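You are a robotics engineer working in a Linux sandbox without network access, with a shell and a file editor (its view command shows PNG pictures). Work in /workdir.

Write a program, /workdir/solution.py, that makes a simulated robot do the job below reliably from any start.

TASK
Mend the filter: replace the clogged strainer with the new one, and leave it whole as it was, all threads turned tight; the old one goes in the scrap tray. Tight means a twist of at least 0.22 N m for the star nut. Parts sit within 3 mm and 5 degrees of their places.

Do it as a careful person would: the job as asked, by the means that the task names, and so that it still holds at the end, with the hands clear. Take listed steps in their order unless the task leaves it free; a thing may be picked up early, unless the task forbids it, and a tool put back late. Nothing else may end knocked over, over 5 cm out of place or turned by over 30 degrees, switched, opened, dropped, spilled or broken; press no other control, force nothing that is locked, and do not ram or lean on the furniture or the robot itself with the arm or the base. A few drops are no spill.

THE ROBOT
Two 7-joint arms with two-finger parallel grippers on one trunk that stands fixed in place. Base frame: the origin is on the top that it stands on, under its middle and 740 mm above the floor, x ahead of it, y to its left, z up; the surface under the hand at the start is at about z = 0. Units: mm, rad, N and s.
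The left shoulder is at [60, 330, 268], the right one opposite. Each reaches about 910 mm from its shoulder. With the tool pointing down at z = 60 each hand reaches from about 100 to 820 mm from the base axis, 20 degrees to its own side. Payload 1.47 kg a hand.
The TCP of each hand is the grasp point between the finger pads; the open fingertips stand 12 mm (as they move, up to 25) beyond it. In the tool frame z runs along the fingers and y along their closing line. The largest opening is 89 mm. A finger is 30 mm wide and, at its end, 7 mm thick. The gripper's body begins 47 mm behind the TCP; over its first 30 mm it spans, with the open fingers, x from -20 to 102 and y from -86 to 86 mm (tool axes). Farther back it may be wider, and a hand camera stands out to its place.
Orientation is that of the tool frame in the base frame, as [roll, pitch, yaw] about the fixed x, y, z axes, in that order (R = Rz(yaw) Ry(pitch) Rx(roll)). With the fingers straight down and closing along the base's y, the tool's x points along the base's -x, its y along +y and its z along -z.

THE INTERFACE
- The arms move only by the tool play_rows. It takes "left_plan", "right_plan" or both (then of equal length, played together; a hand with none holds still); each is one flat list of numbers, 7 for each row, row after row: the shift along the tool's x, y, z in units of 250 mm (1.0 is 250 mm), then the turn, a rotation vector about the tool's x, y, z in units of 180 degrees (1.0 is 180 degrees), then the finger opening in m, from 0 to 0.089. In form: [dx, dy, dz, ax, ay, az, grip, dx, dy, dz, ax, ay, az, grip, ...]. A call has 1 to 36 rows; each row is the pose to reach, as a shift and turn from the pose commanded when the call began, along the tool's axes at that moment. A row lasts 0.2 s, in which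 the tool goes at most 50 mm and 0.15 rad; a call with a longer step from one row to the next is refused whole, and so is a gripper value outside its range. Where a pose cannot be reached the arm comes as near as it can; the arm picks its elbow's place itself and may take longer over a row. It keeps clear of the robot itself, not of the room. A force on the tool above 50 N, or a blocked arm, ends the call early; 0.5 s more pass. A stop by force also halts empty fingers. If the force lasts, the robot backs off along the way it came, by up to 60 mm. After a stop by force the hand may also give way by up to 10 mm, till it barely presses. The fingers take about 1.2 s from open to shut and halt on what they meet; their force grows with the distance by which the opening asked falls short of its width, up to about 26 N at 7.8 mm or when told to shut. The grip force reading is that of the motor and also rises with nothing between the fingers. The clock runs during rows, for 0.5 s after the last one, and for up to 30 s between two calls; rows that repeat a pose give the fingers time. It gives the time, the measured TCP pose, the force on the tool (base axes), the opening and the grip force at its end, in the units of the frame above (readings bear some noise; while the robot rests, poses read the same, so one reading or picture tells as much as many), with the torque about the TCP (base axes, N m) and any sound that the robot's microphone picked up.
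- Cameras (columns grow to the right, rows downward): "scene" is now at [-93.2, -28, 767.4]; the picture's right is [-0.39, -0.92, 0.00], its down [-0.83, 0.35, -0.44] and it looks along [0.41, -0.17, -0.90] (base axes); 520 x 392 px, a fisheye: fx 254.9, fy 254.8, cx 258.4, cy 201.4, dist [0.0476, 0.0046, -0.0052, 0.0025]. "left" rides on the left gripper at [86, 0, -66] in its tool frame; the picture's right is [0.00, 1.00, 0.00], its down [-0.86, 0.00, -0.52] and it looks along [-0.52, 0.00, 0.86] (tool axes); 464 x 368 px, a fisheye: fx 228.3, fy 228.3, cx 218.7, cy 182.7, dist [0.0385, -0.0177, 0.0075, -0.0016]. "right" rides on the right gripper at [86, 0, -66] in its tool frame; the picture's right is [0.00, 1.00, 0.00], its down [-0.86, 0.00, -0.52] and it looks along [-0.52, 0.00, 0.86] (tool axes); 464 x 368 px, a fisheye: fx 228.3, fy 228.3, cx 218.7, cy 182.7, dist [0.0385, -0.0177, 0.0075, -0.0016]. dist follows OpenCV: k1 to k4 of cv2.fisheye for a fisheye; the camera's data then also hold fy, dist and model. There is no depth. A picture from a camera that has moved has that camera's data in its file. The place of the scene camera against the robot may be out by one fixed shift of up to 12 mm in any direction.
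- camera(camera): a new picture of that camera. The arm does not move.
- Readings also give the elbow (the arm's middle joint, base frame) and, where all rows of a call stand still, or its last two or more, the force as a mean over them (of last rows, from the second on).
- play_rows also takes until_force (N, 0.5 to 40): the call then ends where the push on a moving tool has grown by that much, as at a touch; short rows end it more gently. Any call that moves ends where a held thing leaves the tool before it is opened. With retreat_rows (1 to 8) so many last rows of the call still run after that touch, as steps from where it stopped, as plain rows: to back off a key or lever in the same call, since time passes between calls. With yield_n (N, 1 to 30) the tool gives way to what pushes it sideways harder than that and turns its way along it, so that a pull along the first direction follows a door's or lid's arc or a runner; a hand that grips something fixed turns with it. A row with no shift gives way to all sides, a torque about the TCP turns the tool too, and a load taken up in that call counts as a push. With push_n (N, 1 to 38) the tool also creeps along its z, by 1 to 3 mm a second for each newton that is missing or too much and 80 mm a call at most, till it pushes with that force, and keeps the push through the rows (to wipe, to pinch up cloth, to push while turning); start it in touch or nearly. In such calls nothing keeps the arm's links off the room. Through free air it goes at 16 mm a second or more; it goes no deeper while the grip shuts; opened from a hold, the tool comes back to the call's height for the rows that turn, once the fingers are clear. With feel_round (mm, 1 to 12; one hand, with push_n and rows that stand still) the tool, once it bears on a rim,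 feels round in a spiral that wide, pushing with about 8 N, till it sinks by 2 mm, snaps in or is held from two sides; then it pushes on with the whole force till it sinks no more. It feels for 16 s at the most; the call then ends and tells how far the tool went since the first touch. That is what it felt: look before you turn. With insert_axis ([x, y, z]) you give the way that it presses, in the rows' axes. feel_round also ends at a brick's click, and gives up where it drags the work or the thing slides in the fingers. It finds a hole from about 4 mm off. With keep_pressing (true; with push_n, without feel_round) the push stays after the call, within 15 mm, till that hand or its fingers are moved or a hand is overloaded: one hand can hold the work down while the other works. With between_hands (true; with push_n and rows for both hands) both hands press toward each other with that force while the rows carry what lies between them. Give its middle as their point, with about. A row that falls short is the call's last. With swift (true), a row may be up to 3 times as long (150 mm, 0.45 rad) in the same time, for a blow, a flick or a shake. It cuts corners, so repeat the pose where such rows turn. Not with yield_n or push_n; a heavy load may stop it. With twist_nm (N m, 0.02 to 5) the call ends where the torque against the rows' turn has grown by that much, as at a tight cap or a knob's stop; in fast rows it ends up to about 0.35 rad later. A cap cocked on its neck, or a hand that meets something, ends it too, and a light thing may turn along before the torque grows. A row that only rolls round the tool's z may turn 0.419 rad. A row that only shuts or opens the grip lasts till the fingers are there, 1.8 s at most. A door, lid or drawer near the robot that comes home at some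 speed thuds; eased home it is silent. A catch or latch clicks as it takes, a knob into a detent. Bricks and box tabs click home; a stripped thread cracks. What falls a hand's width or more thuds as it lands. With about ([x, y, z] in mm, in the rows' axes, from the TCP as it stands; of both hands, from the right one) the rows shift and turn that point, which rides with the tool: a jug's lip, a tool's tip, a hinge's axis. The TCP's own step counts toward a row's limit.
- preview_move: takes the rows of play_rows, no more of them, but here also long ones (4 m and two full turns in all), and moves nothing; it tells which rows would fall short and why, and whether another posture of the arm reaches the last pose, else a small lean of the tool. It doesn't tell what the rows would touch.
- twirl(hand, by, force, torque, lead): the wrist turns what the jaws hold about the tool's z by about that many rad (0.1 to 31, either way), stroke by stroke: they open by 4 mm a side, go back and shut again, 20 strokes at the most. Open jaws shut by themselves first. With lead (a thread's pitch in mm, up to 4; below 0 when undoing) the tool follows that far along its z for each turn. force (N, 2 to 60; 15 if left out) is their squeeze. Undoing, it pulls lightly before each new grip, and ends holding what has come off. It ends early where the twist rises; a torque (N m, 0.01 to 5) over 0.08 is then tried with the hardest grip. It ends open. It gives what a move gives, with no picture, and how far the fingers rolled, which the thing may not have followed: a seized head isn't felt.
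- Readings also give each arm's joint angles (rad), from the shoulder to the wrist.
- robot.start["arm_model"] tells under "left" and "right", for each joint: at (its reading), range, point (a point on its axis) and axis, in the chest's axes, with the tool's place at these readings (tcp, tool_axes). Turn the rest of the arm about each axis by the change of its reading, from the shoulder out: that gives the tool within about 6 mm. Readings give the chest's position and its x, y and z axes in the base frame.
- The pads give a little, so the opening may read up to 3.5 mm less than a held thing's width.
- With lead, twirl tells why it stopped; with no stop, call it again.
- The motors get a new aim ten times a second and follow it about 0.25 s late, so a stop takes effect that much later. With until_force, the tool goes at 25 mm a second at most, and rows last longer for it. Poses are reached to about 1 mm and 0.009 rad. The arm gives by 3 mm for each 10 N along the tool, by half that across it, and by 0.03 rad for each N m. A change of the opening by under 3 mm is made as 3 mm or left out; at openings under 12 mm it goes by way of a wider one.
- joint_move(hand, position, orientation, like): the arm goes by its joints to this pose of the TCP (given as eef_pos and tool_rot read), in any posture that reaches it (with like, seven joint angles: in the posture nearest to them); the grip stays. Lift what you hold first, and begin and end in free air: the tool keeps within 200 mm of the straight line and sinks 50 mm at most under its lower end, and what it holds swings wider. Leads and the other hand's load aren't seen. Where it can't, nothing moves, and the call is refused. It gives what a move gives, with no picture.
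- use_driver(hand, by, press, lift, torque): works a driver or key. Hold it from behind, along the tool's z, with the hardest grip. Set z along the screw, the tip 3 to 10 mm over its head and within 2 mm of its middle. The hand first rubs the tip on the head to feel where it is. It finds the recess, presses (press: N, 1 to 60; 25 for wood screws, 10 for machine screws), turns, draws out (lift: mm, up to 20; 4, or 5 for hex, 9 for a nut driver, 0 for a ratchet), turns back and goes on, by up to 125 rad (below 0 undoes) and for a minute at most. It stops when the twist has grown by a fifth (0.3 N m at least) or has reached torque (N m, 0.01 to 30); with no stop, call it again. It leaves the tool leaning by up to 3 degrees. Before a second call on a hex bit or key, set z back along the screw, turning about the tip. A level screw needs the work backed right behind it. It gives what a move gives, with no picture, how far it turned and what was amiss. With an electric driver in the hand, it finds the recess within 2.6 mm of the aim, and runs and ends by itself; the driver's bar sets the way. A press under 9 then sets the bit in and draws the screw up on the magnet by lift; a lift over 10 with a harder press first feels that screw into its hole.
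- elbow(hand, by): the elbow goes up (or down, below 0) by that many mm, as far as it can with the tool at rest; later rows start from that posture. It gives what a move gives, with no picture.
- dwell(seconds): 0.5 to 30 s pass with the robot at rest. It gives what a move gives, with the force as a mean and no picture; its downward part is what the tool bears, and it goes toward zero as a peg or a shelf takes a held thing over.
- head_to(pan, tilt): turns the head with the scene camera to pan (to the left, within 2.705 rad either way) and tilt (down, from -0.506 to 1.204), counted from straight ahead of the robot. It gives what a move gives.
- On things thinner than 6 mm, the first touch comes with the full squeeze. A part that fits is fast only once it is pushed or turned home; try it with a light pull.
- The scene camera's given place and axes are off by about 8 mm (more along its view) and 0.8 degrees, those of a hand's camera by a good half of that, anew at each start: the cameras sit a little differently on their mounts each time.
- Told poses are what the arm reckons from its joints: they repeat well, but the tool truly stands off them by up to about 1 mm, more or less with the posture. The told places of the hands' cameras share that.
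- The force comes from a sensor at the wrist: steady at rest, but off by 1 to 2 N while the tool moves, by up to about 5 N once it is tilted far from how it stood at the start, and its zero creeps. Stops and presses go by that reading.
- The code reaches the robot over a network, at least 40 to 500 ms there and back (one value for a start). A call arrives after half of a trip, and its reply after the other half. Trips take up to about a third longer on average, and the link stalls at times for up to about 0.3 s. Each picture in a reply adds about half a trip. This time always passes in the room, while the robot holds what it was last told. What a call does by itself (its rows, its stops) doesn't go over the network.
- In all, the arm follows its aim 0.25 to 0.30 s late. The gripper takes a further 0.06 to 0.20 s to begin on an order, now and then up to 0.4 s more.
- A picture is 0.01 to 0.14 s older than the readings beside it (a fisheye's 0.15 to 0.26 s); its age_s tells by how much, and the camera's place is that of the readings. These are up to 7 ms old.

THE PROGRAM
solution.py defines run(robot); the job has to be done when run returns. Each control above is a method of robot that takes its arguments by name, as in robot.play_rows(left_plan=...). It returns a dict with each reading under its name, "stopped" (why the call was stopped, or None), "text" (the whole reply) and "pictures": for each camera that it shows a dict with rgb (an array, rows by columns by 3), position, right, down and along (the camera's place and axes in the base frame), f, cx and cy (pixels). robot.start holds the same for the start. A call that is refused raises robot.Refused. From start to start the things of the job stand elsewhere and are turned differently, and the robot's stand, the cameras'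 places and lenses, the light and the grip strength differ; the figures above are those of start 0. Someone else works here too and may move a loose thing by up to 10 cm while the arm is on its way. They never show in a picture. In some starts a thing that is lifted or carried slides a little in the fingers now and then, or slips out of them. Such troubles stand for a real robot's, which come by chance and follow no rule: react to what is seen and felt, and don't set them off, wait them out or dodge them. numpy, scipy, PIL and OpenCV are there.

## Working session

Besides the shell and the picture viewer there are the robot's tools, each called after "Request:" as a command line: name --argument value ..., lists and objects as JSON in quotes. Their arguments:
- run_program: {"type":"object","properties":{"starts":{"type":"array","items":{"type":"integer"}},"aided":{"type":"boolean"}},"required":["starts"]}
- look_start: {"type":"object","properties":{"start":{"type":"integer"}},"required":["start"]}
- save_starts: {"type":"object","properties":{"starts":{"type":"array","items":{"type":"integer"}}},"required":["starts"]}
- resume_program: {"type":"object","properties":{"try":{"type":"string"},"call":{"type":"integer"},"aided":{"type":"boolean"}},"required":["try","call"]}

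Start 0 reads:
t: 0.0
left_eef_pos: [360.4, 153.6, 394.6]
left_tool_rot: [-3.141, 0.0, -3.141]
left_force: [0.0, 0.2, 0.0]
left_torque: [-0.02, 0.01, 0.0]
left_finger_gap: 88.8
left_grasp_force: 0.0
left_joint angles: [1.094, -0.459, -0.407, 1.958, -0.178, 1.609, -2.423]
left_elbow: [38.9, 417.1, 552.0]
right_eef_pos: [357.4, -159.0, 374.9]
right_tool_rot: [3.141, 0.002, -3.14]
right_force: [0.0, 0.0, -0.1]
right_torque: [0.0, -0.01, 0.0]
right_finger_gap: 88.8
right_grasp_force: 0.0
right_joint angles: [0.991, -0.478, -0.342, 2.042, -0.157, 1.552, -2.456]
right_elbow: [25.0, -416.1, 550.9]
chest position: [0.0, -0.1, 267.9]
chest axes: [[1.0, -0.0002, 0.0], [0.0002, 1.0, 0.0], [0.0, 0.0, 1.0]]
head pan, tilt: [-0.398, 1.11]
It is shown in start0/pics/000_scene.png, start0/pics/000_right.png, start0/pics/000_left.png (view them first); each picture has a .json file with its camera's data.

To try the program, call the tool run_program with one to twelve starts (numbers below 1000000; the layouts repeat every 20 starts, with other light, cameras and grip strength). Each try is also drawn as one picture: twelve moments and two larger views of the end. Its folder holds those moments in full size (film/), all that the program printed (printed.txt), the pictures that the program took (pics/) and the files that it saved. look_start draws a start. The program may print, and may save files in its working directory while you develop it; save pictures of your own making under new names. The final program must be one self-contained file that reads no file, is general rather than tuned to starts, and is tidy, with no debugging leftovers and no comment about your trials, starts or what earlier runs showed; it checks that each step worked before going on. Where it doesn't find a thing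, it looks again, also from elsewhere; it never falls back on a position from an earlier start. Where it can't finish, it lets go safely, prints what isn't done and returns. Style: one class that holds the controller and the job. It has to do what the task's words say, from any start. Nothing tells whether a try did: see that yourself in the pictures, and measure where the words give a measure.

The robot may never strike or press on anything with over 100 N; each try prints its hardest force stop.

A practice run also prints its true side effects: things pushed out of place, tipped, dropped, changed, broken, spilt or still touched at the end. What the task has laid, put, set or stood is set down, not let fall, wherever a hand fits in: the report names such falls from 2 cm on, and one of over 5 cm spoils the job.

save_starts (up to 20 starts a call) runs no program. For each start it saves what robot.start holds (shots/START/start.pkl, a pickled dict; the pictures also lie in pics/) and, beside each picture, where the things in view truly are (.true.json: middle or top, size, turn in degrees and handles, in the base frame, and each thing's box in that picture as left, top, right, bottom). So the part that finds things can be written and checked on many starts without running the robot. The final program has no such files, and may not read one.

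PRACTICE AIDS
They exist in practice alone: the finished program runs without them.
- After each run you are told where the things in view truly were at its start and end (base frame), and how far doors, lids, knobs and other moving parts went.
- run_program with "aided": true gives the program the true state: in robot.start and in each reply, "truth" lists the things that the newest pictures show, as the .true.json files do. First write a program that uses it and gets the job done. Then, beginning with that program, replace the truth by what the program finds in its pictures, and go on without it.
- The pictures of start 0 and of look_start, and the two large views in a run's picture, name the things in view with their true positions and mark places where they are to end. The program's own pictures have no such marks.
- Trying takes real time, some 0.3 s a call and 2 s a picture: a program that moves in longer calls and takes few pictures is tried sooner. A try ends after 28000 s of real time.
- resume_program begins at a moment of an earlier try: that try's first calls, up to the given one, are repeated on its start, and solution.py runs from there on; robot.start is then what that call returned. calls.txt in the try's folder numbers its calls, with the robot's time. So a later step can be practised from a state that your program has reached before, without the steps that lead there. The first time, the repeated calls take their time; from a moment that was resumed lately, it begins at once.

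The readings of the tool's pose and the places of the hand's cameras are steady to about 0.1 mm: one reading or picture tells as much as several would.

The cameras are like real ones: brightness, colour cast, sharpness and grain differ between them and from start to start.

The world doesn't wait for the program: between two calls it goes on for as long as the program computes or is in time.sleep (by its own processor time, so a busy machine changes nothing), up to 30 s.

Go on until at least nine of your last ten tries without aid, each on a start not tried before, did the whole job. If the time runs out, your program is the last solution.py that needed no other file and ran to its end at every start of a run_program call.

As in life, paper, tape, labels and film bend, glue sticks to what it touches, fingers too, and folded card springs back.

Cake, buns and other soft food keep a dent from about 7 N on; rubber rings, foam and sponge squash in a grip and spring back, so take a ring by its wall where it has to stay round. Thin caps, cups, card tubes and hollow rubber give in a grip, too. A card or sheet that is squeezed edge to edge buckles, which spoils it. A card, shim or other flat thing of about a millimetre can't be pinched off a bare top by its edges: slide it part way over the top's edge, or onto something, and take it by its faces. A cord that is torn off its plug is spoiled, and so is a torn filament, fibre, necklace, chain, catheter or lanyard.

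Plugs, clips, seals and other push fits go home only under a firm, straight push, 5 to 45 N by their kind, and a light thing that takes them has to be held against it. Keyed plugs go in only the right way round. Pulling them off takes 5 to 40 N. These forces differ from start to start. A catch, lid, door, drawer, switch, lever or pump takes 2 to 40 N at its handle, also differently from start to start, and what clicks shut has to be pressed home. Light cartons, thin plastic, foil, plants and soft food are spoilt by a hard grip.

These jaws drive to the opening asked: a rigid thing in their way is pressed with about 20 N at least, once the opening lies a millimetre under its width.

```bash
cd /workdir; ls -laR . | head -50; cat start0/pics/*.json; nproc; free -g
```

```text
.:
total 16
drwxr-xr-x  4 agent agent 4096 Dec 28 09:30 .
drwxr-xr-x 22 root  root  4096 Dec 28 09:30 ..
drwxr-xr-x  2 agent agent 4096 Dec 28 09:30 pics
drwxr-xr-x  3 agent agent 4096 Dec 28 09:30 start0

./pics:
total 8
drwxr-xr-x 2 agent agent 4096 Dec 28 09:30 .
drwxr-xr-x 4 agent agent 4096 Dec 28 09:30 ..

./start0:
total 12
drwxr-xr-x 3 agent agent 4096 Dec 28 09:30 .
drwxr-xr-x 4 agent agent 4096 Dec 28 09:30 ..
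drwxr-xr-x 2 agent agent 4096 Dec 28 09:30 pics

./start0/pics:
total 800
drwxr-xr-x 2 agent agent   4096 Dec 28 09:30 .
drwxr-xr-x 3 agent agent   4096 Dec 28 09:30 ..
-rw-r--r-- 1 agent agent    267 Jan  1  1970 000_left.json
-rw-r--r-- 1 agent agent 232001 Jan  1  1970 000_left.png
-rw-r--r-- 1 agent agent    271 Jan  1  1970 000_right.json
-rw-r--r-- 1 agent agent 268029 Jan  1  1970 000_right.png
-rw-r--r-- 1 agent agent    271 Jan  1  1970 000_scene.json
-rw-r--r-- 1 agent agent 291197 Jan  1  1970 000_scene.png
{"position": [274.7, 152.9, 461.0], "right": [-0.0021, 1.0, -0.0004], "down": [0.856, 0.002, 0.5171], "along": [0.5171, 0.0008, -0.856], "f": 228.3, "cx": 218.7, "cy": 182.7, "fy": 228.3, "dist": [0.0385, -0.0177, 0.0075, -0.0016], "model": "fisheye", "age_s": 0.249}{"position": [271.6, -159.6, 440.9], "right": [-0.0039, 1.0, -0.0011], "down": [0.8549, 0.0039, 0.5188], "along": [0.5188, 0.0012, -0.8549], "f": 228.3, "cx": 218.7, "cy": 182.7, "fy": 228.3, "dist": [0.0385, -0.0177, 0.0075, -0.0016], "model": "fisheye", "age_s": 0.168}{"position": [-93.2, -28.0, 767.4], "right": [-0.387, -0.9221, 0.0], "down": [-0.8258, 0.3466, -0.4448], "along": [0.4101, -0.1722, -0.8956], "f": 254.9, "cx": 258.4, "cy": 201.4, "fy": 254.8, "dist": [0.0476, 0.0046, -0.0052, 0.0025], "model": "fisheye", "age_s": 0.255}2
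               total        used        free      shared  buff/cache   available
Mem:               3           0           3           0           0           3
Swap:              0           0           0
```

View /workdir/start0/pics/000_scene.png

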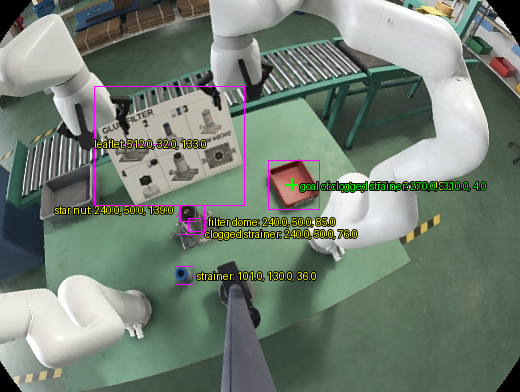

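View /workdir/start0/pics/000_right.png

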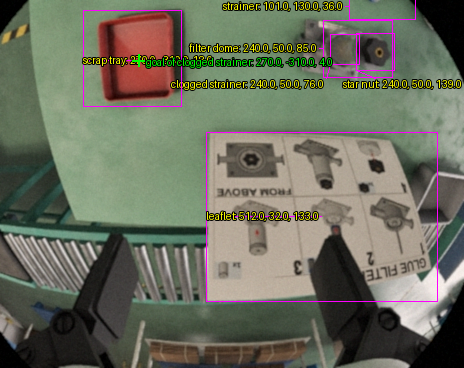

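View /workdir/start0/pics/000_left.png

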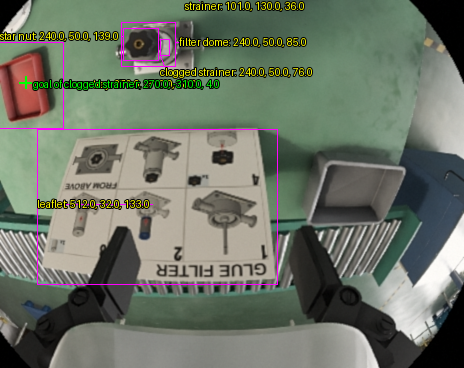

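Request:
save_starts --starts '[0,1,2,3,4,5,6,7,8,9,10,11,12,13,14,15,16,17,18,19]'

```text
shots/0: start.pkl, pics/000_scene.true.json, pics/000_right.true.json, pics/000_left.true.json
shots/1: start.pkl, pics/000_scene.true.json, pics/000_right.true.json, pics/000_left.true.json
shots/2: start.pkl, pics/000_scene.true.json, pics/000_right.true.json, pics/000_left.true.json
shots/3: start.pkl, pics/000_scene.true.json, pics/000_right.true.json, pics/000_left.true.json
shots/4: start.pkl, pics/000_scene.true.json, pics/000_right.true.json, pics/000_left.true.json
shots/5: start.pkl, pics/000_scene.true.json, pics/000_right.true.json, pics/000_left.true.json
shots/6: start.pkl, pics/000_scene.true.json, pics/000_right.true.json, pics/000_left.true.json
shots/7: start.pkl, pics/000_scene.true.json, pics/000_right.true.json, pics/000_left.true.json
shots/8: start.pkl, pics/000_scene.true.json, pics/000_right.true.json, pics/000_left.true.json
shots/9: start.pkl, pics/000_scene.true.json, pics/000_right.true.json, pics/000_left.true.json
shots/10: start.pkl, pics/000_scene.true.json, pics/000_right.true.json, pics/000_left.true.json
shots/11: start.pkl, pics/000_scene.true.json, pics/000_right.true.json, pics/000_left.true.json
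shots/12: start.pkl, pics/000_scene.true.json, pics/000_right.true.json, pics/000_left.true.json
shots/13: start.pkl, pics/000_scene.true.json, pics/000_right.true.json, pics/000_left.true.json
shots/14: start.pkl, pics/000_scene.true.json, pics/000_right.true.json, pics/000_left.true.json
shots/15: start.pkl, pics/000_scene.true.json, pics/000_right.true.json, pics/000_left.true.json
shots/16: start.pkl, pics/000_scene.true.json, pics/000_right.true.json, pics/000_left.true.json
shots/17: start.pkl, pics/000_scene.true.json, pics/000_right.true.json, pics/000_left.true.json
shots/18: start.pkl, pics/000_scene.true.json, pics/000_right.true.json, pics/000_left.true.json
shots/19: start.pkl, pics/000_scene.true.json, pics/000_right.true.json, pics/000_left.true.json
```

Request:
look_start --start 1

```text
t: 0.0
left_eef_pos: [373.1, 274.7, 387.5]
left_tool_rot: [-3.14, 0.002, -3.14]
left_force: [0.0, -0.1, 0.1]
left_torque: [0.02, 0.0, 0.0]
left_finger_gap: 88.8
left_grasp_force: 0.1
left_joint angles: [1.316, -0.784, -0.674, 2.03, -0.464, 1.751, -2.428]
left_elbow: [46.9, 510.1, 505.1]
right_eef_pos: [376.5, -107.8, 397.5]
right_tool_rot: [3.142, 0.0, 3.141]
right_force: [-0.1, 0.0, 0.0]
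right_torque: [-0.01, -0.02, 0.0]
right_finger_gap: 88.8
right_grasp_force: 0.0
right_joint angles: [0.911, -0.291, -0.241, 1.843, -0.068, 1.583, -2.463]
right_elbow: [48.1, -365.9, 563.1]
chest position: [0.2, -0.0, 268.0]
chest axes: [[1.0, -0.0002, 0.0], [0.0002, 1.0, 0.0], [0.0, 0.0, 1.0]]
head pan, tilt: [0.319, 1.112]
pictures: runs/002_start1/pics/000_scene.png, runs/002_start1/pics/000_right.png, runs/002_start1/pics/000_left.png
```

```bash
cd /workdir; cat shots/0/pics/000_scene.true.json; echo; cat shots/0/pics/000_left.true.json; echo; python3 -c "
import pickle,json
s=pickle.load(open('shots/0/start.pkl','rb'))
for k,v in s.items():
    if k!='pictures': print(k,v)
print({k:list(v) for k,v in s['pictures'].items()})
for i in range(20):
    d={}
    for c in ['scene','left','right']:
        t=json.load(open(f'shots/{i}/pics/000_{c}.true.json'))
        print(i,c,type(t)) if i==0 else 0
"
python3 -V; python3 -c "import cv2,scipy,numpy;print(cv2.__version__,scipy.__version__,numpy.__version__)"; pip list 2>/dev/null
```

```text
{"time_s": 0.0, "things": [{"name": "strainer", "centre": [101.0, 130.0, 36.0], "size": [38.0, 38.0, 72.0], "yaw": -90.0, "tilt": 0, "foot_top_z": [0.0, 72.0], "box": [175, 266, 193, 284]}, {"name": "filter dome", "centre": [240.0, 50.0, 85.0], "size": [56.0, 56.0, 90.0], "yaw": -90.0, "tilt": 0, "foot_top_z": [40.0, 130.0], "box": [179, 205, 204, 234]}, {"name": "star nut", "centre": [240.0, 50.0, 139.0], "size": [40.0, 40.0, 18.0], "yaw": -90.0, "tilt": 0, "foot_top_z": [130.0, 148.0], "box": [180, 205, 195, 221]}, {"name": "clogged strainer", "centre": [240.0, 50.0, 76.0], "size": [38.0, 38.0, 72.0], "yaw": -90.0, "tilt": 0, "foot_top_z": [40.0, 112.0], "box": [188, 218, 201, 231]}, {"name": "scrap", "top": [270.0, -310.0, 4.0], "size":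 [124.0, 144.0], "yaw": -90.0}, {"name": "leaflet", "centre": [512.0, 32.0, 133.0], "size": [420.0, 193.0, 265.0], "yaw": -89.0, "tilt": 0, "foot_top_z": [0.0, 265.0], "box": [94, 86, 244, 205]}, {"name": "scrap tray", "centre": [270.0, -310.0, 18.0], "size": [130.0, 150.0, 35.0], "yaw": -90.0, "tilt": 0, "foot_top_z": [0.0, 35.0], "box": [268, 160, 319, 209]}]}
{"time_s": 0.0, "things": [{"name": "strainer", "centre": [101.0, 130.0, 36.0], "size": [38.0, 38.0, 72.0], "yaw": -90.0, "tilt": 0, "foot_top_z": [0.0, 72.0], "box": [185, -46, 213, -13]}, {"name": "filter dome", "centre": [240.0, 50.0, 85.0], "size": [56.0, 56.0, 90.0], "yaw": -90.0, "tilt": 0, "foot_top_z": [40.0, 130.0], "box": [121, 22, 175, 66]}, {"name": "star nut", "centre": [240.0, 50.0, 139.0], "size": [40.0, 40.0, 18.0], "yaw": -90.0, "tilt": 0, "foot_top_z": [130.0, 148.0], "box": [123, 28, 158, 60]}, {"name": "clogged strainer", "centre": [240.0, 50.0, 76.0], "size": [38.0, 38.0, 72.0], "yaw": -90.0, "tilt": 0, "foot_top_z": [40.0, 112.0], "box": [160, 39, 169, 55]}, {"name": "scrap", "top": [270.0, -310.0, 4.0], "size": [124.0, 144.0], "yaw": -90.0}, {"name": "leaflet", "centre": [512.0, 32.0, 133.0], "size": [420.0, 193.0, 265.0], "yaw": -89.0, "tilt": 0, "foot_top_z": [0.0, 265.0], "box": [37, 129, 277, 284]}, {"name": "scrap tray", "centre": [270.0, -310.0, 18.0], "size": [130.0, 150.0, 35.0], "yaw": -90.0, "tilt": 0, "foot_top_z": [0.0, 35.0], "box": [-14, 42, 63, 128]}]}
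stopped None
text t: 0.0
left_eef_pos: [360.4, 153.6, 394.6]
left_tool_rot: [-3.141, 0.0, -3.141]
left_force: [0.0, 0.2, 0.0]
left_torque: [-0.02, 0.01, 0.0]
left_finger_gap: 88.8
left_grasp_force: 0.0
left_joint angles: [1.094, -0.459, -0.407, 1.958, -0.178, 1.609, -2.423]
left_elbow: [38.9, 417.1, 552.0]
right_eef_pos: [357.4, -159.0, 374.9]
right_tool_rot: [3.141, 0.002, -3.14]
right_force: [0.0, 0.0, -0.1]
right_torque: [0.0, -0.01, 0.0]
right_finger_gap: 88.8
right_grasp_force: 0.0
right_joint angles: [0.991, -0.478, -0.342, 2.042, -0.157, 1.552, -2.456]
right_elbow: [25.0, -416.1, 550.9]
chest position: [0.0, -0.1, 267.9]
chest axes: [[1.0, -0.0002, 0.0], [0.0002, 1.0, 0.0], [0.0, 0.0, 1.0]]
head pan, tilt: [-0.398, 1.11]
t 0.0
left_eef_pos [360.4, 153.6, 394.6]
left_tool_rot [-3.141, 0.0, -3.141]
left_force [0.0, 0.2, 0.0]
left_torque [-0.02, 0.01, 0.0]
left_finger_gap 88.8
left_grasp_force 0.0
left_joint angles [1.094, -0.459, -0.407, 1.958, -0.178, 1.609, -2.423]
left_elbow [38.9, 417.1, 552.0]
right_eef_pos [357.4, -159.0, 374.9]
right_tool_rot [3.141, 0.002, -3.14]
right_force [0.0, 0.0, -0.1]
right_torque [0.0, -0.01, 0.0]
right_finger_gap 88.8
right_grasp_force 0.0
right_joint angles [0.991, -0.478, -0.342, 2.042, -0.157, 1.552, -2.456]
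right_elbow [25.0, -416.1, 550.9]
chest position [0.0, -0.1, 267.9]
chest axes [[1.0, -0.0002, 0.0], [0.0002, 1.0, 0.0], [0.0, 0.0, 1.0]]
head pan, tilt [-0.398, 1.11]
arm_model {'left': {'at': [1.09397, -0.45989, -0.40701, 1.95843, -0.17733, 1.60919, -2.42287], 'range': [[-3.05433, 3.05433], [-2.02458, 2.05949], [-3.05433, 3.05433], [-0.05236, 3.15905], [-3.05433, 3.05433], [-1.65806, 3.10669], [-3.05433, 3.05433]], 'point': [[60.0, 330.0, 0.0], [60.0, 330.0, 0.0], [0.3, 445.5, 262.6], [38.6, 416.7, 284.0], [303.0, 203.6, 373.4], [303.0, 203.6, 373.4], [360.3, 153.6, 276.4]], 'axis': [[0.0, 0.0, -1.0], [0.8884, 0.459, 0.0], [0.2037, -0.3943, -0.8961], [0.6531, 0.7367, -0.1757], [-0.7523, 0.6577, -0.0385], [0.6582, 0.7528, 0.0007], [-0.0005, -0.0005, 1.0]], 'slides': [False, False, False, False, False, False, False], 'tcp': [360.4, 153.7, 126.6], 'tool_axes': [[-1.0, -0.0003, -0.0005], [-0.0003, 1.0, 0.0005], [0.0005, 0.0005, -1.0]]}, 'right': {'at': [0.99082, -0.47909, -0.34243, 2.04273, -0.15708, 1.5523, -2.45655], 'range': [[-3.05433, 3.05433], [-2.02458, 2.05949], [-3.05433, 3.05433], [-0.05236, 3.15905], [-3.05433, 3.05433], [-1.65806, 3.10669], [-3.05433, 3.05433]], 'point': [[60.0, -330.0, 0.0], [60.0, -330.0, 0.0], [-14.0, -443.0, 260.1], [24.8, -415.9, 282.9], [298.1, -207.1, 353.7], [298.1, -207.1, 353.7], [357.1, -158.9, 256.8]], 'axis': [[0.0, 0.0, 1.0], [-0.8365, 0.5479, 0.0], [-0.2526, -0.3856, 0.8874], [-0.6247, 0.7654, 0.1547], [0.7729, 0.6343, -0.0168], [-0.6344, 0.773, -0.0017], [0.0025, -0.0002, -1.0]], 'slides': [False, False, False, False, False, False, False], 'tcp': [357.5, -159.0, 107.0], 'tool_axes': [[-1.0, -0.0022, -0.0025], [-0.0022, 1.0, -0.0002], [0.0025, -0.0002, -1.0]]}}
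{'scene': ['position', 'right', 'down', 'along', 'f', 'cx', 'cy', 'fy', 'dist', 'model', 'age_s', 'rgb'], 'right': ['position', 'right', 'down', 'along', 'f', 'cx', 'cy', 'fy', 'dist', 'model', 'age_s', 'rgb'], 'left': ['position', 'right', 'down', 'along', 'f', 'cx', 'cy', 'fy', 'dist', 'model', 'age_s', 'rgb']}
0 scene <class 'dict'>
0 left <class 'dict'>
0 right <class 'dict'>
Python 3.13.15
4.12.0 1.16.1 2.3.5
```

```bash
cd /workdir; python3 -c "
import pickle,json
for i in range(20):
    d={}
    for c in ['scene','left','right']:
        t=json.load(open(f'shots/{i}/pics/000_{c}.true.json'))
        for th in t['things']: d[th['name']]=th
    s=pickle.load(open(f'shots/{i}/start.pkl','rb'))
    print(i,s['left_eef_pos'],s['right_eef_pos'],s['head pan, tilt'], s['pictures']['scene']['position'])
    for n,th in d.items():
        if n!='scrap': print('    ',n,th.get('centre'),th['size'],th['yaw'],th.get('foot_top_z'))
"
mkdir -p my; python3 -c "
import pickle,cv2,numpy as np
ims=[pickle.load(open(f'shots/{i}/start.pkl','rb'))['pictures']['scene']['rgb'] for i in range(20)]
for k in range(2):
    a=ims[k*10:k*10+10]+[ims[0]*0]*2
    g=np.vstack([np.hstack(a[r*3:r*3+3]) for r in range(4)])
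    cv2.imwrite(f'my/scenes{k}.png',g[...,::-1])
"
```

```text
0 [360.4, 153.6, 394.6] [357.4, -159.0, 374.9] [-0.398, 1.11] [-93.2 -28.  767.4]
     strainer [101.0, 130.0, 36.0] [38.0, 38.0, 72.0] -90.0 [0.0, 72.0]
     filter dome [240.0, 50.0, 85.0] [56.0, 56.0, 90.0] -90.0 [40.0, 130.0]
     star nut [240.0, 50.0, 139.0] [40.0, 40.0, 18.0] -90.0 [130.0, 148.0]
     clogged strainer [240.0, 50.0, 76.0] [38.0, 38.0, 72.0] -90.0 [40.0, 112.0]
     leaflet [512.0, 32.0, 133.0] [420.0, 193.0, 265.0] -89.0 [0.0, 265.0]
     scrap tray [270.0, -310.0, 18.0] [130.0, 150.0, 35.0] -90.0 [0.0, 35.0]
1 [373.1, 274.7, 387.5] [376.5, -107.8, 397.5] [0.319, 1.112] [-91.4  22.6 767.3]
     strainer [233.0, 225.0, 36.0] [38.0, 38.0, 72.0] 27.0 [0.0, 72.0]
     filter dome [290.0, 100.0, 85.0] [56.0, 56.0, 90.0] -90.0 [40.0, 130.0]
     star nut [290.0, 100.0, 139.0] [40.0, 40.0, 18.0] -90.0 [130.0, 148.0]
     clogged strainer [290.0, 100.0, 76.0] [38.0, 38.0, 72.0] -90.0 [40.0, 112.0]
     leaflet [485.0, 185.0, 133.0] [420.0, 193.0, 265.0] -94.0 [0.0, 265.0]
     scrap tray [320.0, -260.0, 18.0] [130.0, 150.0, 35.0] -90.0 [0.0, 35.0]
2 [375.0, 270.0, 338.0] [374.5, -113.7, 426.9] [-0.159, 1.091] [-86.8 -11.7 768.8]
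     strainer [292.0, 219.0, 36.0] [38.0, 38.0, 72.0] -58.0 [0.0, 72.0]
     filter dome [290.0, 100.0, 85.0] [56.0, 56.0, 90.0] -90.0 [40.0, 130.0]
     star nut [290.0, 100.0, 139.0] [40.0, 40.0, 18.0] -90.0 [130.0, 148.0]
     clogged strainer [290.0, 100.0, 76.0] [38.0, 38.0, 72.0] -90.0 [40.0, 112.0]
     leaflet [548.0, 149.0, 133.0] [420.0, 193.0, 265.0] -96.0 [0.0, 265.0]
     scrap tray [320.0, -260.0, 18.0] [130.0, 150.0, 35.0] -90.0 [0.0, 35.0]
3 [331.9, 426.0, 401.9] [388.2, 47.4, 336.7] [0.171, 0.892] [-71.2  15.3 785.1]
     strainer [228.0, 285.0, 36.0] [38.0, 38.0, 72.0] -179.0 [0.0, 72.0]
     filter dome [290.0, 200.0, 85.0] [56.0, 56.0, 90.0] -90.0 [40.0, 130.0]
     star nut [290.0, 200.0, 139.0] [40.0, 40.0, 18.0] -90.0 [130.0, 148.0]
     clogged strainer [290.0, 200.0, 76.0] [38.0, 38.0, 72.0] -90.0 [40.0, 112.0]
     leaflet [490.0, 242.0, 133.0] [420.0, 193.0, 265.0] -81.0 [0.0, 265.0]
     scrap tray [320.0, -160.0, 18.0] [130.0, 150.0, 35.0] -90.0 [0.0, 35.0]
4 [369.2, 129.9, 392.8] [369.4, -130.1, 432.2] [-0.093, 1.073] [-84.6  -7.  770.2]
     strainer [151.0, 225.0, 36.0] [38.0, 38.0, 72.0] 145.0 [0.0, 72.0]
     filter dome [290.0, 50.0, 85.0] [56.0, 56.0, 90.0] -90.0 [40.0, 130.0]
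     star nut [290.0, 50.0, 139.0] [40.0, 40.0, 18.0] -90.0 [130.0, 148.0]
     clogged strainer [290.0, 50.0, 76.0] [38.0, 38.0, 72.0] -90.0 [40.0, 112.0]
     leaflet [532.0, 19.0, 133.0] [420.0, 193.0, 265.0] -74.0 [0.0, 265.0]
5 [443.8, 492.1, 347.1] [390.6, -28.7, 331.5] [-0.23, 1.0] [-80.3 -18.6 775.9]
     strainer [185.0, 99.0, 36.0] [38.0, 38.0, 72.0] -51.0 [0.0, 72.0]
     filter dome [240.0, 200.0, 85.0] [56.0, 56.0, 90.0] -90.0 [40.0, 130.0]
     star nut [240.0, 200.0, 139.0] [40.0, 40.0, 18.0] -90.0 [130.0, 148.0]
     clogged strainer [240.0, 200.0, 76.0] [38.0, 38.0, 72.0] -90.0 [40.0, 112.0]
     leaflet [425.0, 229.0, 133.0] [420.0, 193.0, 265.0] -84.0 [0.0, 265.0]
     scrap tray [270.0, -160.0, 18.0] [130.0, 150.0, 35.0] -90.0 [0.0, 35.0]
     parts tub [550.0, 650.0, 35.0] [170.0, 240.0, 70.0] -3.0 [0.0, 70.0]
6 [352.2, 171.4, 409.7] [344.6, -186.7, 366.7] [-0.012, 1.105] [-87.1  -0.8 767.8]
     strainer [370.0, 62.0, 36.0] [38.0, 38.0, 72.0] -60.0 [0.0, 72.0]
     filter dome [290.0, 100.0, 85.0] [56.0, 56.0, 90.0] -90.0 [40.0, 130.0]
     star nut [290.0, 100.0, 139.0] [40.0, 40.0, 18.0] -90.0 [130.0, 148.0]
     clogged strainer [290.0, 100.0, 76.0] [38.0, 38.0, 72.0] -90.0 [40.0, 112.0]
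     scrap tray [320.0, -260.0, 18.0] [130.0, 150.0, 35.0] -90.0 [0.0, 35.0]
     leaflet [551.0, 172.0, 133.0] [420.0, 193.0, 265.0] -85.0 [0.0, 265.0]
7 [375.1, 453.3, 360.3] [391.4, 5.2, 430.8] [-0.36, 1.035] [-86.  -27.7 773.1]
     strainer [254.0, 355.0, 36.0] [38.0, 38.0, 72.0] 79.0 [0.0, 72.0]
     filter dome [240.0, 200.0, 85.0] [56.0, 56.0, 90.0] -90.0 [40.0, 130.0]
     star nut [240.0, 200.0, 139.0] [40.0, 40.0, 18.0] -90.0 [130.0, 148.0]
     clogged strainer [240.0, 200.0, 76.0] [38.0, 38.0, 72.0] -90.0 [40.0, 112.0]
     leaflet [448.0, 191.0, 133.0] [420.0, 193.0, 265.0] -81.0 [0.0, 265.0]
     parts tub [550.0, 650.0, 35.0] [170.0, 240.0, 70.0] -3.0 [0.0, 70.0]
8 [349.3, 176.7, 357.4] [376.0, -110.2, 326.9] [-0.318, 1.159] [-95.4 -21.3 764. ]
     strainer [247.0, 309.0, 36.0] [38.0, 38.0, 72.0] 20.0 [0.0, 72.0]
     filter dome [290.0, 50.0, 85.0] [56.0, 56.0, 90.0] -90.0 [40.0, 130.0]
     star nut [290.0, 50.0, 139.0] [40.0, 40.0, 18.0] -90.0 [130.0, 148.0]
     clogged strainer [290.0, 50.0, 76.0] [38.0, 38.0, 72.0] -90.0 [40.0, 112.0]
     leaflet [546.0, -2.0, 133.0] [420.0, 193.0, 265.0] -80.0 [0.0, 265.0]
     scrap tray [320.0, -310.0, 18.0] [130.0, 150.0, 35.0] -90.0 [0.0, 35.0]
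9 [366.7, 137.3, 351.4] [367.5, -136.7, 361.8] [-0.293, 1.157] [-94.7 -19.6 764.1]
     strainer [319.0, 186.0, 36.0] [38.0, 38.0, 72.0] -100.0 [0.0, 72.0]
     filter dome [290.0, 50.0, 85.0] [56.0, 56.0, 90.0] -90.0 [40.0, 130.0]
     star nut [290.0, 50.0, 139.0] [40.0, 40.0, 18.0] -90.0 [130.0, 148.0]
     clogged strainer [290.0, 50.0, 76.0] [38.0, 38.0, 72.0] -90.0 [40.0, 112.0]
     leaflet [542.0, -53.0, 133.0] [420.0, 193.0, 265.0] -98.0 [0.0, 265.0]
     scrap tray [320.0, -310.0, 18.0] [130.0, 150.0, 35.0] -90.0 [0.0, 35.0]
10 [383.2, 79.6, 374.7] [347.3, -180.6, 332.9] [0.166, 0.866] [-69.3  15.3 787.6]
     strainer [155.0, 61.0, 36.0] [38.0, 38.0, 72.0] -73.0 [0.0, 72.0]
     filter dome [240.0, 50.0, 85.0] [56.0, 56.0, 90.0] -90.0 [40.0, 130.0]
     star nut [240.0, 50.0, 139.0] [40.0, 40.0, 18.0] -90.0 [130.0, 148.0]
     clogged strainer [240.0, 50.0, 76.0] [38.0, 38.0, 72.0] -90.0 [40.0, 112.0]
     leaflet [483.0, 124.0, 133.0] [420.0, 193.0, 265.0] -109.0 [0.0, 265.0]
     scrap tray [270.0, -310.0, 18.0] [130.0, 150.0, 35.0] -90.0 [0.0, 35.0]
11 [372.7, 122.0, 394.0] [343.4, -188.6, 382.5] [0.073, 0.785] [-63.1   7.  795.1]
     strainer [146.0, 191.0, 36.0] [38.0, 38.0, 72.0] -104.0 [0.0, 72.0]
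     filter dome [290.0, 50.0, 85.0] [56.0, 56.0, 90.0] -90.0 [40.0, 130.0]
     star nut [290.0, 50.0, 139.0] [40.0, 40.0, 18.0] -90.0 [130.0, 148.0]
     clogged strainer [290.0, 50.0, 76.0] [38.0, 38.0, 72.0] -90.0 [40.0, 112.0]
     leaflet [533.0, 103.0, 133.0] [420.0, 193.0, 265.0] -107.0 [0.0, 265.0]
     scrap tray [320.0, -310.0, 18.0] [130.0, 150.0, 35.0] -90.0 [0.0, 35.0]
12 [374.2, 114.5, 347.2] [363.3, -146.0, 394.9] [-0.374, 0.686] [-64.3 -37.6 805.1]
     strainer [339.0, 140.0, 36.0] [38.0, 38.0, 72.0] -100.0 [0.0, 72.0]
     filter dome [290.0, 50.0, 85.0] [56.0, 56.0, 90.0] -90.0 [40.0, 130.0]
     star nut [290.0, 50.0, 139.0] [40.0, 40.0, 18.0] -90.0 [130.0, 148.0]
     clogged strainer [290.0, 50.0, 76.0] [38.0, 38.0, 72.0] -90.0 [40.0, 112.0]
     leaflet [582.0, 134.0, 133.0] [420.0, 193.0, 265.0] -84.0 [0.0, 265.0]
     scrap tray [320.0, -310.0, 18.0] [130.0, 150.0, 35.0] -90.0 [0.0, 35.0]
13 [312.2, 235.9, 429.0] [317.0, -45.1, 377.0] [-0.176, 1.0] [-79.5 -14.3 775.9]
     strainer [348.0, 256.0, 36.0] [38.0, 38.0, 72.0] 99.0 [0.0, 72.0]
     filter dome [290.0, 150.0, 85.0] [56.0, 56.0, 90.0] -90.0 [40.0, 130.0]
     star nut [290.0, 150.0, 139.0] [40.0, 40.0, 18.0] -90.0 [130.0, 148.0]
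     clogged strainer [290.0, 150.0, 76.0] [38.0, 38.0, 72.0] -90.0 [40.0, 112.0]
     leaflet [540.0, 20.0, 133.0] [420.0, 193.0, 265.0] -88.0 [0.0, 265.0]
     scrap tray [320.0, -210.0, 18.0] [130.0, 150.0, 35.0] -90.0 [0.0, 35.0]
14 [375.7, 110.8, 332.5] [346.2, -183.3, 373.0] [-0.489, 1.037] [-90.4 -37.  772.9]
     strainer [218.0, 168.0, 36.0] [38.0, 38.0, 72.0] 44.0 [0.0, 72.0]
     filter dome [290.0, 0.0, 85.0] [56.0, 56.0, 90.0] -90.0 [40.0, 130.0]
     star nut [290.0, 0.0, 139.0] [40.0, 40.0, 18.0] -90.0 [130.0, 148.0]
     clogged strainer [290.0, 0.0, 76.0] [38.0, 38.0, 72.0] -90.0 [40.0, 112.0]
     leaflet [564.0, 90.0, 133.0] [420.0, 193.0, 265.0] -85.0 [0.0, 265.0]
     scrap tray [320.0, -360.0, 18.0] [130.0, 150.0, 35.0] -90.0 [0.0, 35.0]
15 [340.3, 390.6, 355.9] [391.4, 11.0, 372.1] [0.086, 1.143] [-90.8   6.  765.1]
     strainer [247.0, 327.0, 36.0] [38.0, 38.0, 72.0] -160.0 [0.0, 72.0]
     filter dome [240.0, 200.0, 85.0] [56.0, 56.0, 90.0] -90.0 [40.0, 130.0]
     star nut [240.0, 200.0, 139.0] [40.0, 40.0, 18.0] -90.0 [130.0, 148.0]
     clogged strainer [240.0, 200.0, 76.0] [38.0, 38.0, 72.0] -90.0 [40.0, 112.0]
     leaflet [537.0, 158.0, 133.0] [420.0, 193.0, 265.0] -85.0 [0.0, 265.0]
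     scrap tray [270.0, -160.0, 18.0] [130.0, 150.0, 35.0] -90.0 [0.0, 35.0]
16 [359.3, 292.3, 361.9] [390.9, -23.7, 404.1] [0.52, 1.025] [-90.7  39.7 773.9]
     strainer [376.0, 407.0, 36.0] [38.0, 38.0, 72.0] -124.0 [0.0, 72.0]
     filter dome [290.0, 150.0, 85.0] [56.0, 56.0, 90.0] -90.0 [40.0, 130.0]
     star nut [290.0, 150.0, 139.0] [40.0, 40.0, 18.0] -90.0 [130.0, 148.0]
     clogged strainer [290.0, 150.0, 76.0] [38.0, 38.0, 72.0] -90.0 [40.0, 112.0]
     leaflet [527.0, 126.0, 133.0] [420.0, 193.0, 265.0] -107.0 [0.0, 265.0]
     scrap tray [320.0, -210.0, 18.0] [130.0, 150.0, 35.0] -90.0 [0.0, 35.0]
17 [353.2, 534.7, 345.4] [389.0, 44.2, 325.0] [-0.213, 1.047] [-83.8 -16.4 772.1]
     strainer [204.0, 370.0, 36.0] [38.0, 38.0, 72.0] -50.0 [0.0, 72.0]
     filter dome [290.0, 200.0, 85.0] [56.0, 56.0, 90.0] -90.0 [40.0, 130.0]
     star nut [290.0, 200.0, 139.0] [40.0, 40.0, 18.0] -90.0 [130.0, 148.0]
     clogged strainer [290.0, 200.0, 76.0] [38.0, 38.0, 72.0] -90.0 [40.0, 112.0]
     leaflet [541.0, 166.0, 133.0] [420.0, 193.0, 265.0] -97.0 [0.0, 265.0]
     scrap tray [320.0, -160.0, 18.0] [130.0, 150.0, 35.0] -90.0 [0.0, 35.0]
     parts tub [600.0, 650.0, 35.0] [170.0, 240.0, 70.0] -3.0 [0.0, 70.0]
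18 [375.1, 112.3, 378.4] [350.8, -173.5, 425.8] [-0.044, 0.937] [-73.4  -3.8 781.2]
     strainer [186.0, 14.0, 36.0] [38.0, 38.0, 72.0] -123.0 [0.0, 72.0]
     filter dome [240.0, 100.0, 85.0] [56.0, 56.0, 90.0] -90.0 [40.0, 130.0]
     star nut [240.0, 100.0, 139.0] [40.0, 40.0, 18.0] -90.0 [130.0, 148.0]
     clogged strainer [240.0, 100.0, 76.0] [38.0, 38.0, 72.0] -90.0 [40.0, 112.0]
     leaflet [522.0, 102.0, 133.0] [420.0, 193.0, 265.0] -93.0 [0.0, 265.0]
     scrap tray [270.0, -260.0, 18.0] [130.0, 150.0, 35.0] -90.0 [0.0, 35.0]
19 [354.0, 167.0, 353.9] [378.6, -101.0, 333.3] [0.227, 0.892] [-72.2  20.4 785.2]
     strainer [291.0, 333.0, 36.0] [38.0, 38.0, 72.0] -13.0 [0.0, 72.0]
     filter dome [290.0, 50.0, 85.0] [56.0, 56.0, 90.0] -90.0 [40.0, 130.0]
     star nut [290.0, 50.0, 139.0] [40.0, 40.0, 18.0] -90.0 [130.0, 148.0]
     clogged strainer [290.0, 50.0, 76.0] [38.0, 38.0, 72.0] -90.0 [40.0, 112.0]
     leaflet [516.0, 39.0, 133.0] [420.0, 193.0, 265.0] -75.0 [0.0, 265.0]
     scrap tray [320.0, -310.0, 18.0] [130.0, 150.0, 35.0] -90.0 [0.0, 35.0]
```

View /workdir/my/scenes0.png

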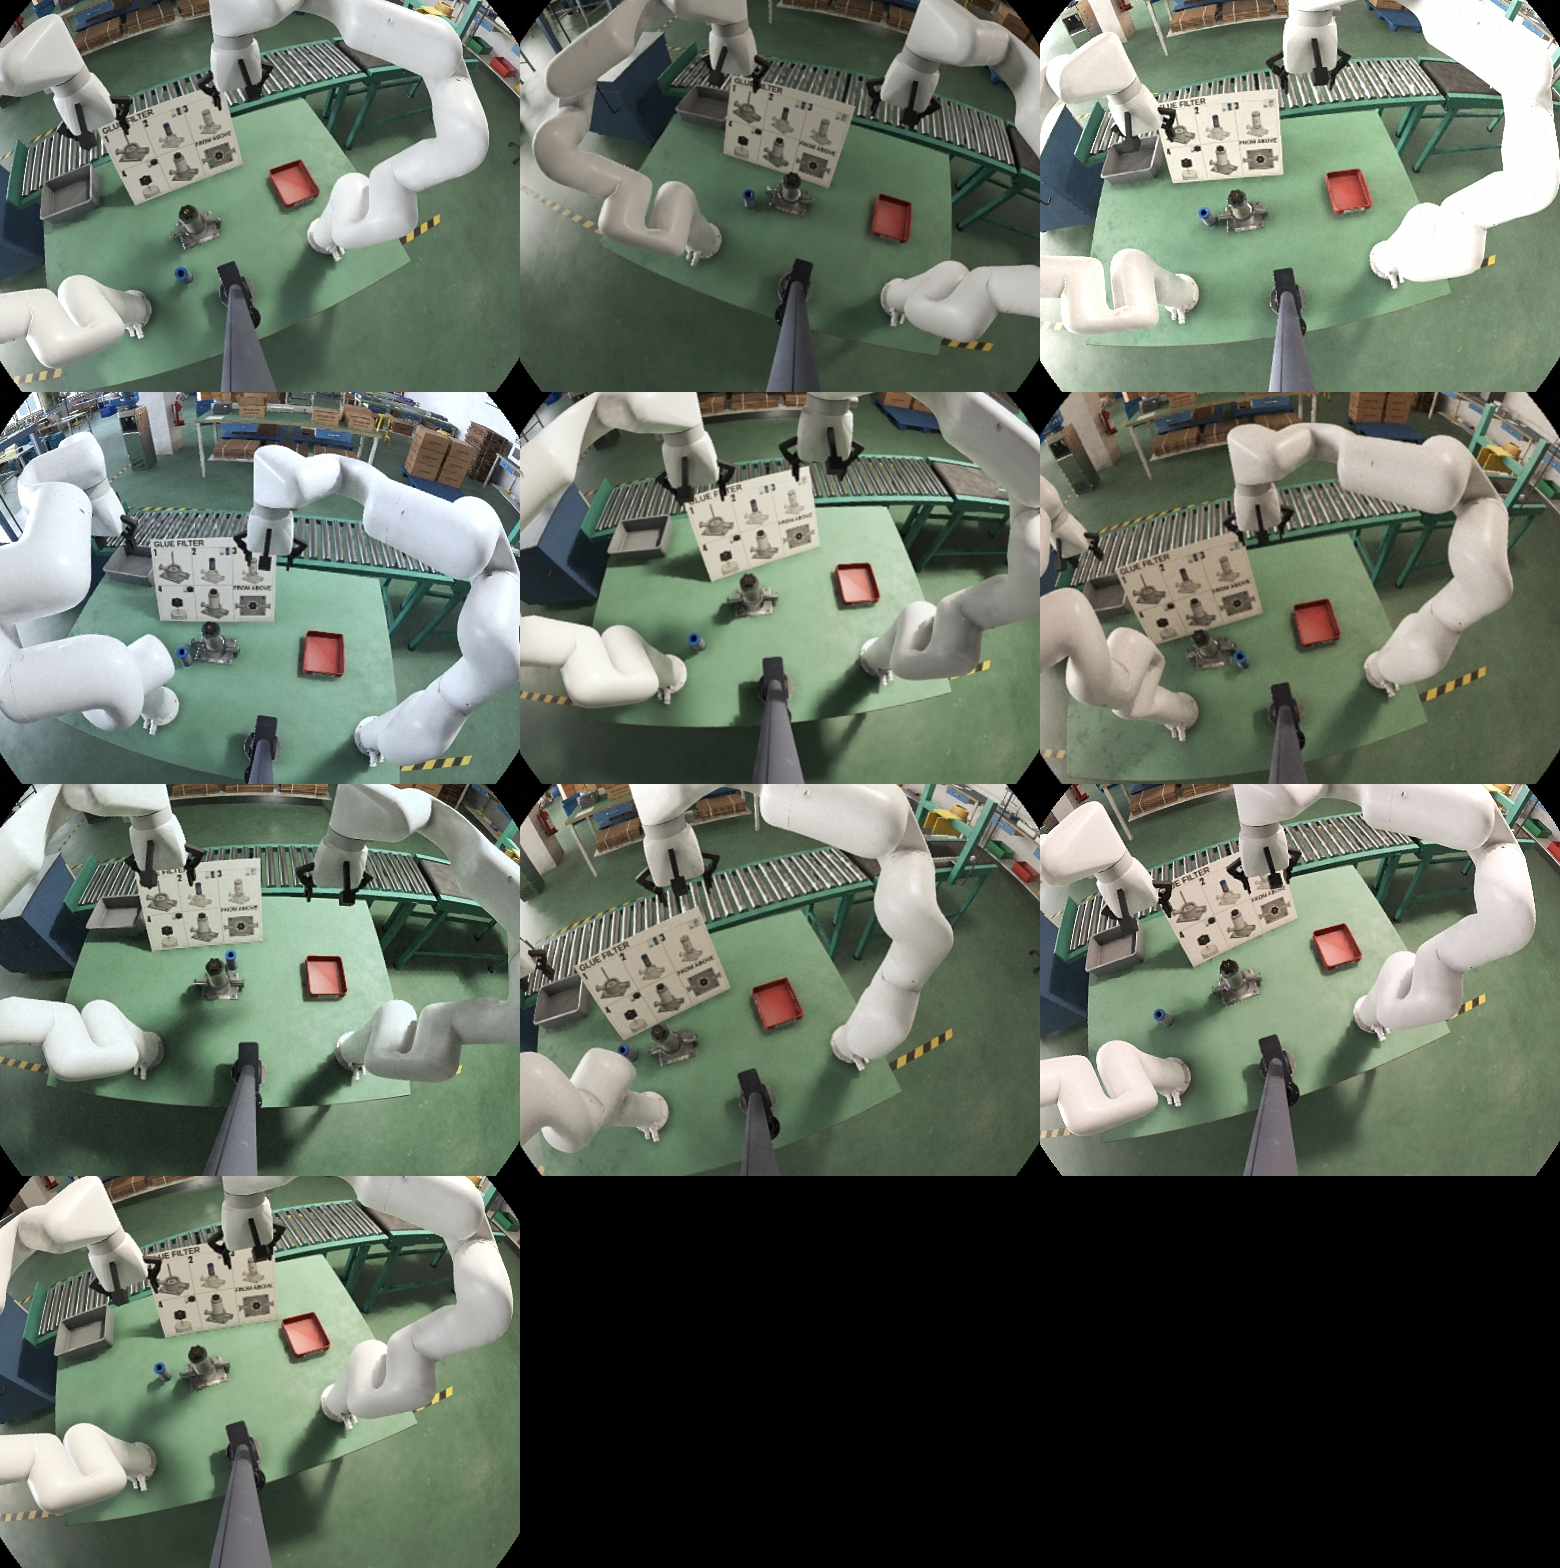

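```bash
cd /workdir; mkdir -p dev; cat > dev/base.py <<'EOF'
import numpy as np, cv2, pickle, json
from scipy.spatial.transform import Rotation as Rot

def down(yaw=0.0, pitch=0.0):
    return Rot.from_euler('z', yaw) * Rot.from_euler('y', -pitch) * Rot.from_matrix(np.diag([-1., 1, -1]))

class Ctl:
    def __init__(s, robot):
        s.r = robot; s.last = robot.start; s.n = 0
        s.cmd = {h: s.pose(h) for h in ('left', 'right')}
        s.grip = {h: 89. for h in ('left', 'right')}
        s.pics = []
    def pose(s, h):
        return np.array(s.last[h + '_eef_pos'], float), Rot.from_euler('xyz', s.last[h + '_tool_rot'])
    def show(s, h, tag=''):
        l = s.last
        print(tag, 't', l['t'], 'pos', l[h + '_eef_pos'], 'rot', l[h + '_tool_rot'], 'F', l[h + '_force'], 'T', l[h + '_torque'], 'gap', l[h + '_finger_gap'], l[h + '_grasp_force'], 'q', l[h + '_joint angles'], 'stop', l['stopped'])
    def rows(s, h, p, R, grip, step=40, rstep=0.14):
        p0, R0 = s.cmd[h]
        d = R0.inv().apply(np.array(p) - p0); rv = (R0.inv() * R).as_rotvec()
        n = max(1, int(np.ceil(max(np.linalg.norm(d) / step, np.linalg.norm(rv) / rstep))))
        return n, d, rv
    def move(s, h, p=None, R=None, grip=None, step=40, hold=0, **kw):
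        if p is None: p = s.cmd[h][0]
        if R is None: R = s.cmd[h][1]
        if grip is not None: s.grip[h] = grip
        p = np.array(p, float)
        while True:
            n, d, rv = s.rows(h, p, R, grip, step)
            m = min(n, 36 - hold)
            plan = []
            for i in list(range(1, m + 1)) + [m] * hold:
                plan += list(d * i / n / 250) + list(rv * i / n / np.pi) + [s.grip[h] / 1000]
            s.last = s.r.play_rows(**{h + '_plan': [float(x) for x in plan]}, **kw)
            p0, R0 = s.cmd[h]
            if s.last['stopped']:
                s.cmd[h] = s.pose(h); break
            s.cmd[h] = (p0 + R0.apply(d * m / n), R0 * Rot.from_rotvec(rv * m / n))
            if m == n: break
        return s.last
    def pic(s, c):
        r = s.r.camera(camera=c)
        s.pics.append((c, r))
        return r['pictures'][c]
    def save(s):
        pickle.dump(s.pics, open('pics.pkl', 'wb'))
    def truth(s):
        return {t['name']: t for t in s.last['truth']}
EOF
cat > dev/e1.py <<'EOF'
def run(robot):
    c = Ctl(robot)
    print(robot.start.get('truth'))
    h = 'left'
    c.move('right', [350, -350, 380])
    c.show('right')
    print(c.last['text'], list(c.last), list(c.last['pictures']))
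    for y in (160, 32, -90):
        for (x, z) in ((400, 170), (470, 260)):
            c.move(h, [x, y, z], down(0, 0.35), hold=2); c.show(h); c.pic(h)
    c.move(h, [330, 50, 300], down(0)); 
    for p, R in (([240, 50, 230], down(0)), ([240, 50, 190], down(0)), ([300, 50, 200], down(0)), ([326, 50, 190], down(0,-0.3)), ([240, 50, 220], down(0)), ([240, 150, 200], down(-1.57)), ([240, 150, 120], down(-1.57,0.3)), ([240, 150, 200], down(-1.57))):
        c.move(h, p, R, hold=2); c.show(h); c.pic(h)
    c.save()
EOF
cat dev/base.py dev/e1.py > solution.py
```

```text
(no output)
```

Request:
run_program --starts '[0]' --aided true

```text
start 0: the program ran to its end; ended at 32 s after 30 calls; force stops 0; side effects: none; picture: runs/003_start0/film.png
truly, at the start (base frame, mm): strainer middle [101.0, 130.0, 36.0], turned -90.0 degrees; filter dome middle [240.0, 50.0, 85.0], turned -90.0 degrees; star nut middle [240.0, 50.0, 139.0], turned -90.0 degrees; clogged strainer middle [240.0, 50.0, 76.0], turned -90.0 degrees; scrap top [270.0, -310.0, 4.0], turned -90.0 degrees; leaflet middle [512.0, 32.0, 133.0], turned -89.0 degrees; scrap tray middle [270.0, -310.0, 18.0], turned -90.0 degrees
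truly, at the end (base frame, mm): strainer middle [101.0, 130.0, 36.0], turned -90.0 degrees; filter dome middle [240.0, 50.0, 85.0], turned -90.0 degrees; star nut middle [240.0, 50.0, 139.0], turned -90.0 degrees; clogged strainer middle [240.0, 50.0, 76.0], turned -90.0 degrees; scrap top [270.0, -310.0, 4.0], turned -90.0 degrees; leaflet middle [512.0, 32.0, 133.0], turned -89.0 degrees; scrap tray middle [270.0, -310.0, 18.0], turned -90.0 degrees
 4.7 pos [400.3, 160.4, 169.6] rot [-3.142, 0.35, 3.14] F [0.4, 0.8, 0.7] T [-0.12, 0.09, -0.06] gap 88.8 0.0 q [0.906, -0.44, -0.398, 2.705, -0.607, 0.618, -2.166] stop None
 t 6.5 pos [470.0, 160.1, 260.1] rot [-3.142, 0.35, 3.14] F [0.0, 0.5, 0.5] T [-0.09, 0.02, -0.05] gap 88.8 0.0 q [0.962, -0.363, -0.469, 2.37, -0.449, 0.829, -2.388] stop None
 t 8.7 pos [400.1, 32.4, 169.2] rot [-3.142, 0.35, 3.14] F [0.3, 0.8, 1.2] T [-0.12, 0.1, -0.06] gap 88.8 0.1 q [1.051, -0.124, -0.253, 2.435, -0.485, 0.634, -1.981] stop None
 t 10.4 pos [469.9, 32.1, 259.6] rot [-3.142, 0.35, 3.14] F [0.5, 0.3, 0.6] T [-0.05, 0.09, -0.04] gap 88.8 0.0 q [1.018, -0.086, -0.302, 2.131, -0.339, 0.85, -2.236] stop None
 t 12.6 pos [399.6, -90.2, 169.7] rot [-3.142, 0.352, 3.14] F [0.7, 0.5, 1.0] T [-0.07, 0.15, -0.04] gap 88.8 0.0 q [1.208, 0.18, -0.239, 2.075, -0.377, 0.726, -1.906] stop None
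 t 14.4 pos [469.4, -89.9, 259.9] rot [-3.142, 0.35, 3.14] F [0.7, 0.4, 0.9] T [-0.07, 0.14, -0.04] gap 88.8 0.1 q [1.105, 0.213, -0.241, 1.775, -0.269, 0.946, -2.135] stop None
 t 18.2 pos [239.7, 50.5, 229.3] rot [3.142, 0.002, 3.138] F [0.0, 0.2, -0.1] T [-0.03, -0.01, 0.0] gap 88.8 0.0 q [1.15, -0.478, -0.134, 2.487, -0.07, 1.129, -2.082] stop None
 t 19.6 pos [239.5, 50.2, 189.8] rot [3.142, 0.002, 3.138] F [-0.1, 0.4, 0.1] T [-0.06, -0.03, 0.0] gap 88.8 0.1 q [1.148, -0.433, -0.138, 2.569, -0.072, 1.002, -2.084] stop None
 t 21.1 pos [299.9, 50.9, 199.8] rot [3.142, 0.002, 3.138] F [-0.3, 0.0, 0.2] T [-0.01, -0.06, -0.01] gap 88.8 0.0 q [1.101, -0.319, -0.225, 2.442, -0.086, 1.012, -2.213] stop None
 t 22.9 pos [326.0, 50.1, 190.0] rot [-3.142, -0.297, -3.138] F [-0.7, 0.6, -0.6] T [-0.08, -0.08, 0.05] gap 88.8 0.1 q [1.084, -0.065, -0.375, 2.201, 0.18, 1.232, -2.505] stop None
 t 24.7 pos [239.8, 50.4, 219.4] rot [-3.14, 0.002, 3.142] F [0.0, 0.1, 0.0] T [-0.02, 0.0, 0.0] gap 88.8 0.2 q [1.166, -0.469, -0.15, 2.508, -0.077, 1.098, -2.075] stop None
 t 28.3 pos [239.9, 150.1, 199.5] rot [-3.138, -0.003, 1.569] F [-0.1, 0.0, -0.2] T [0.0, -0.03, 0.0] gap 88.8 0.1 q [2.014, -1.354, -0.876, 2.667, -0.852, 1.669, -3.061] stop None
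 t 29.7 pos [239.1, 149.7, 133.6] rot [-3.136, 0.248, 1.572] F [-0.3, -0.2, -0.3] T [0.03, -0.06, 0.04] gap 88.8 0.0 q [1.911, -2.021, -1.148, 2.901, -1.288, 1.861, -3.063] stop None
 t 31.5 pos [239.6, 145.3, 213.7] rot [-3.14, -0.054, 1.573] F [0.0, 0.0, 0.0] T [-0.01, -0.02, -0.01] gap 88.8 0.0 q [2.309, -1.546, -0.874, 2.566, -0.93, 1.958, -2.852] stop None
```

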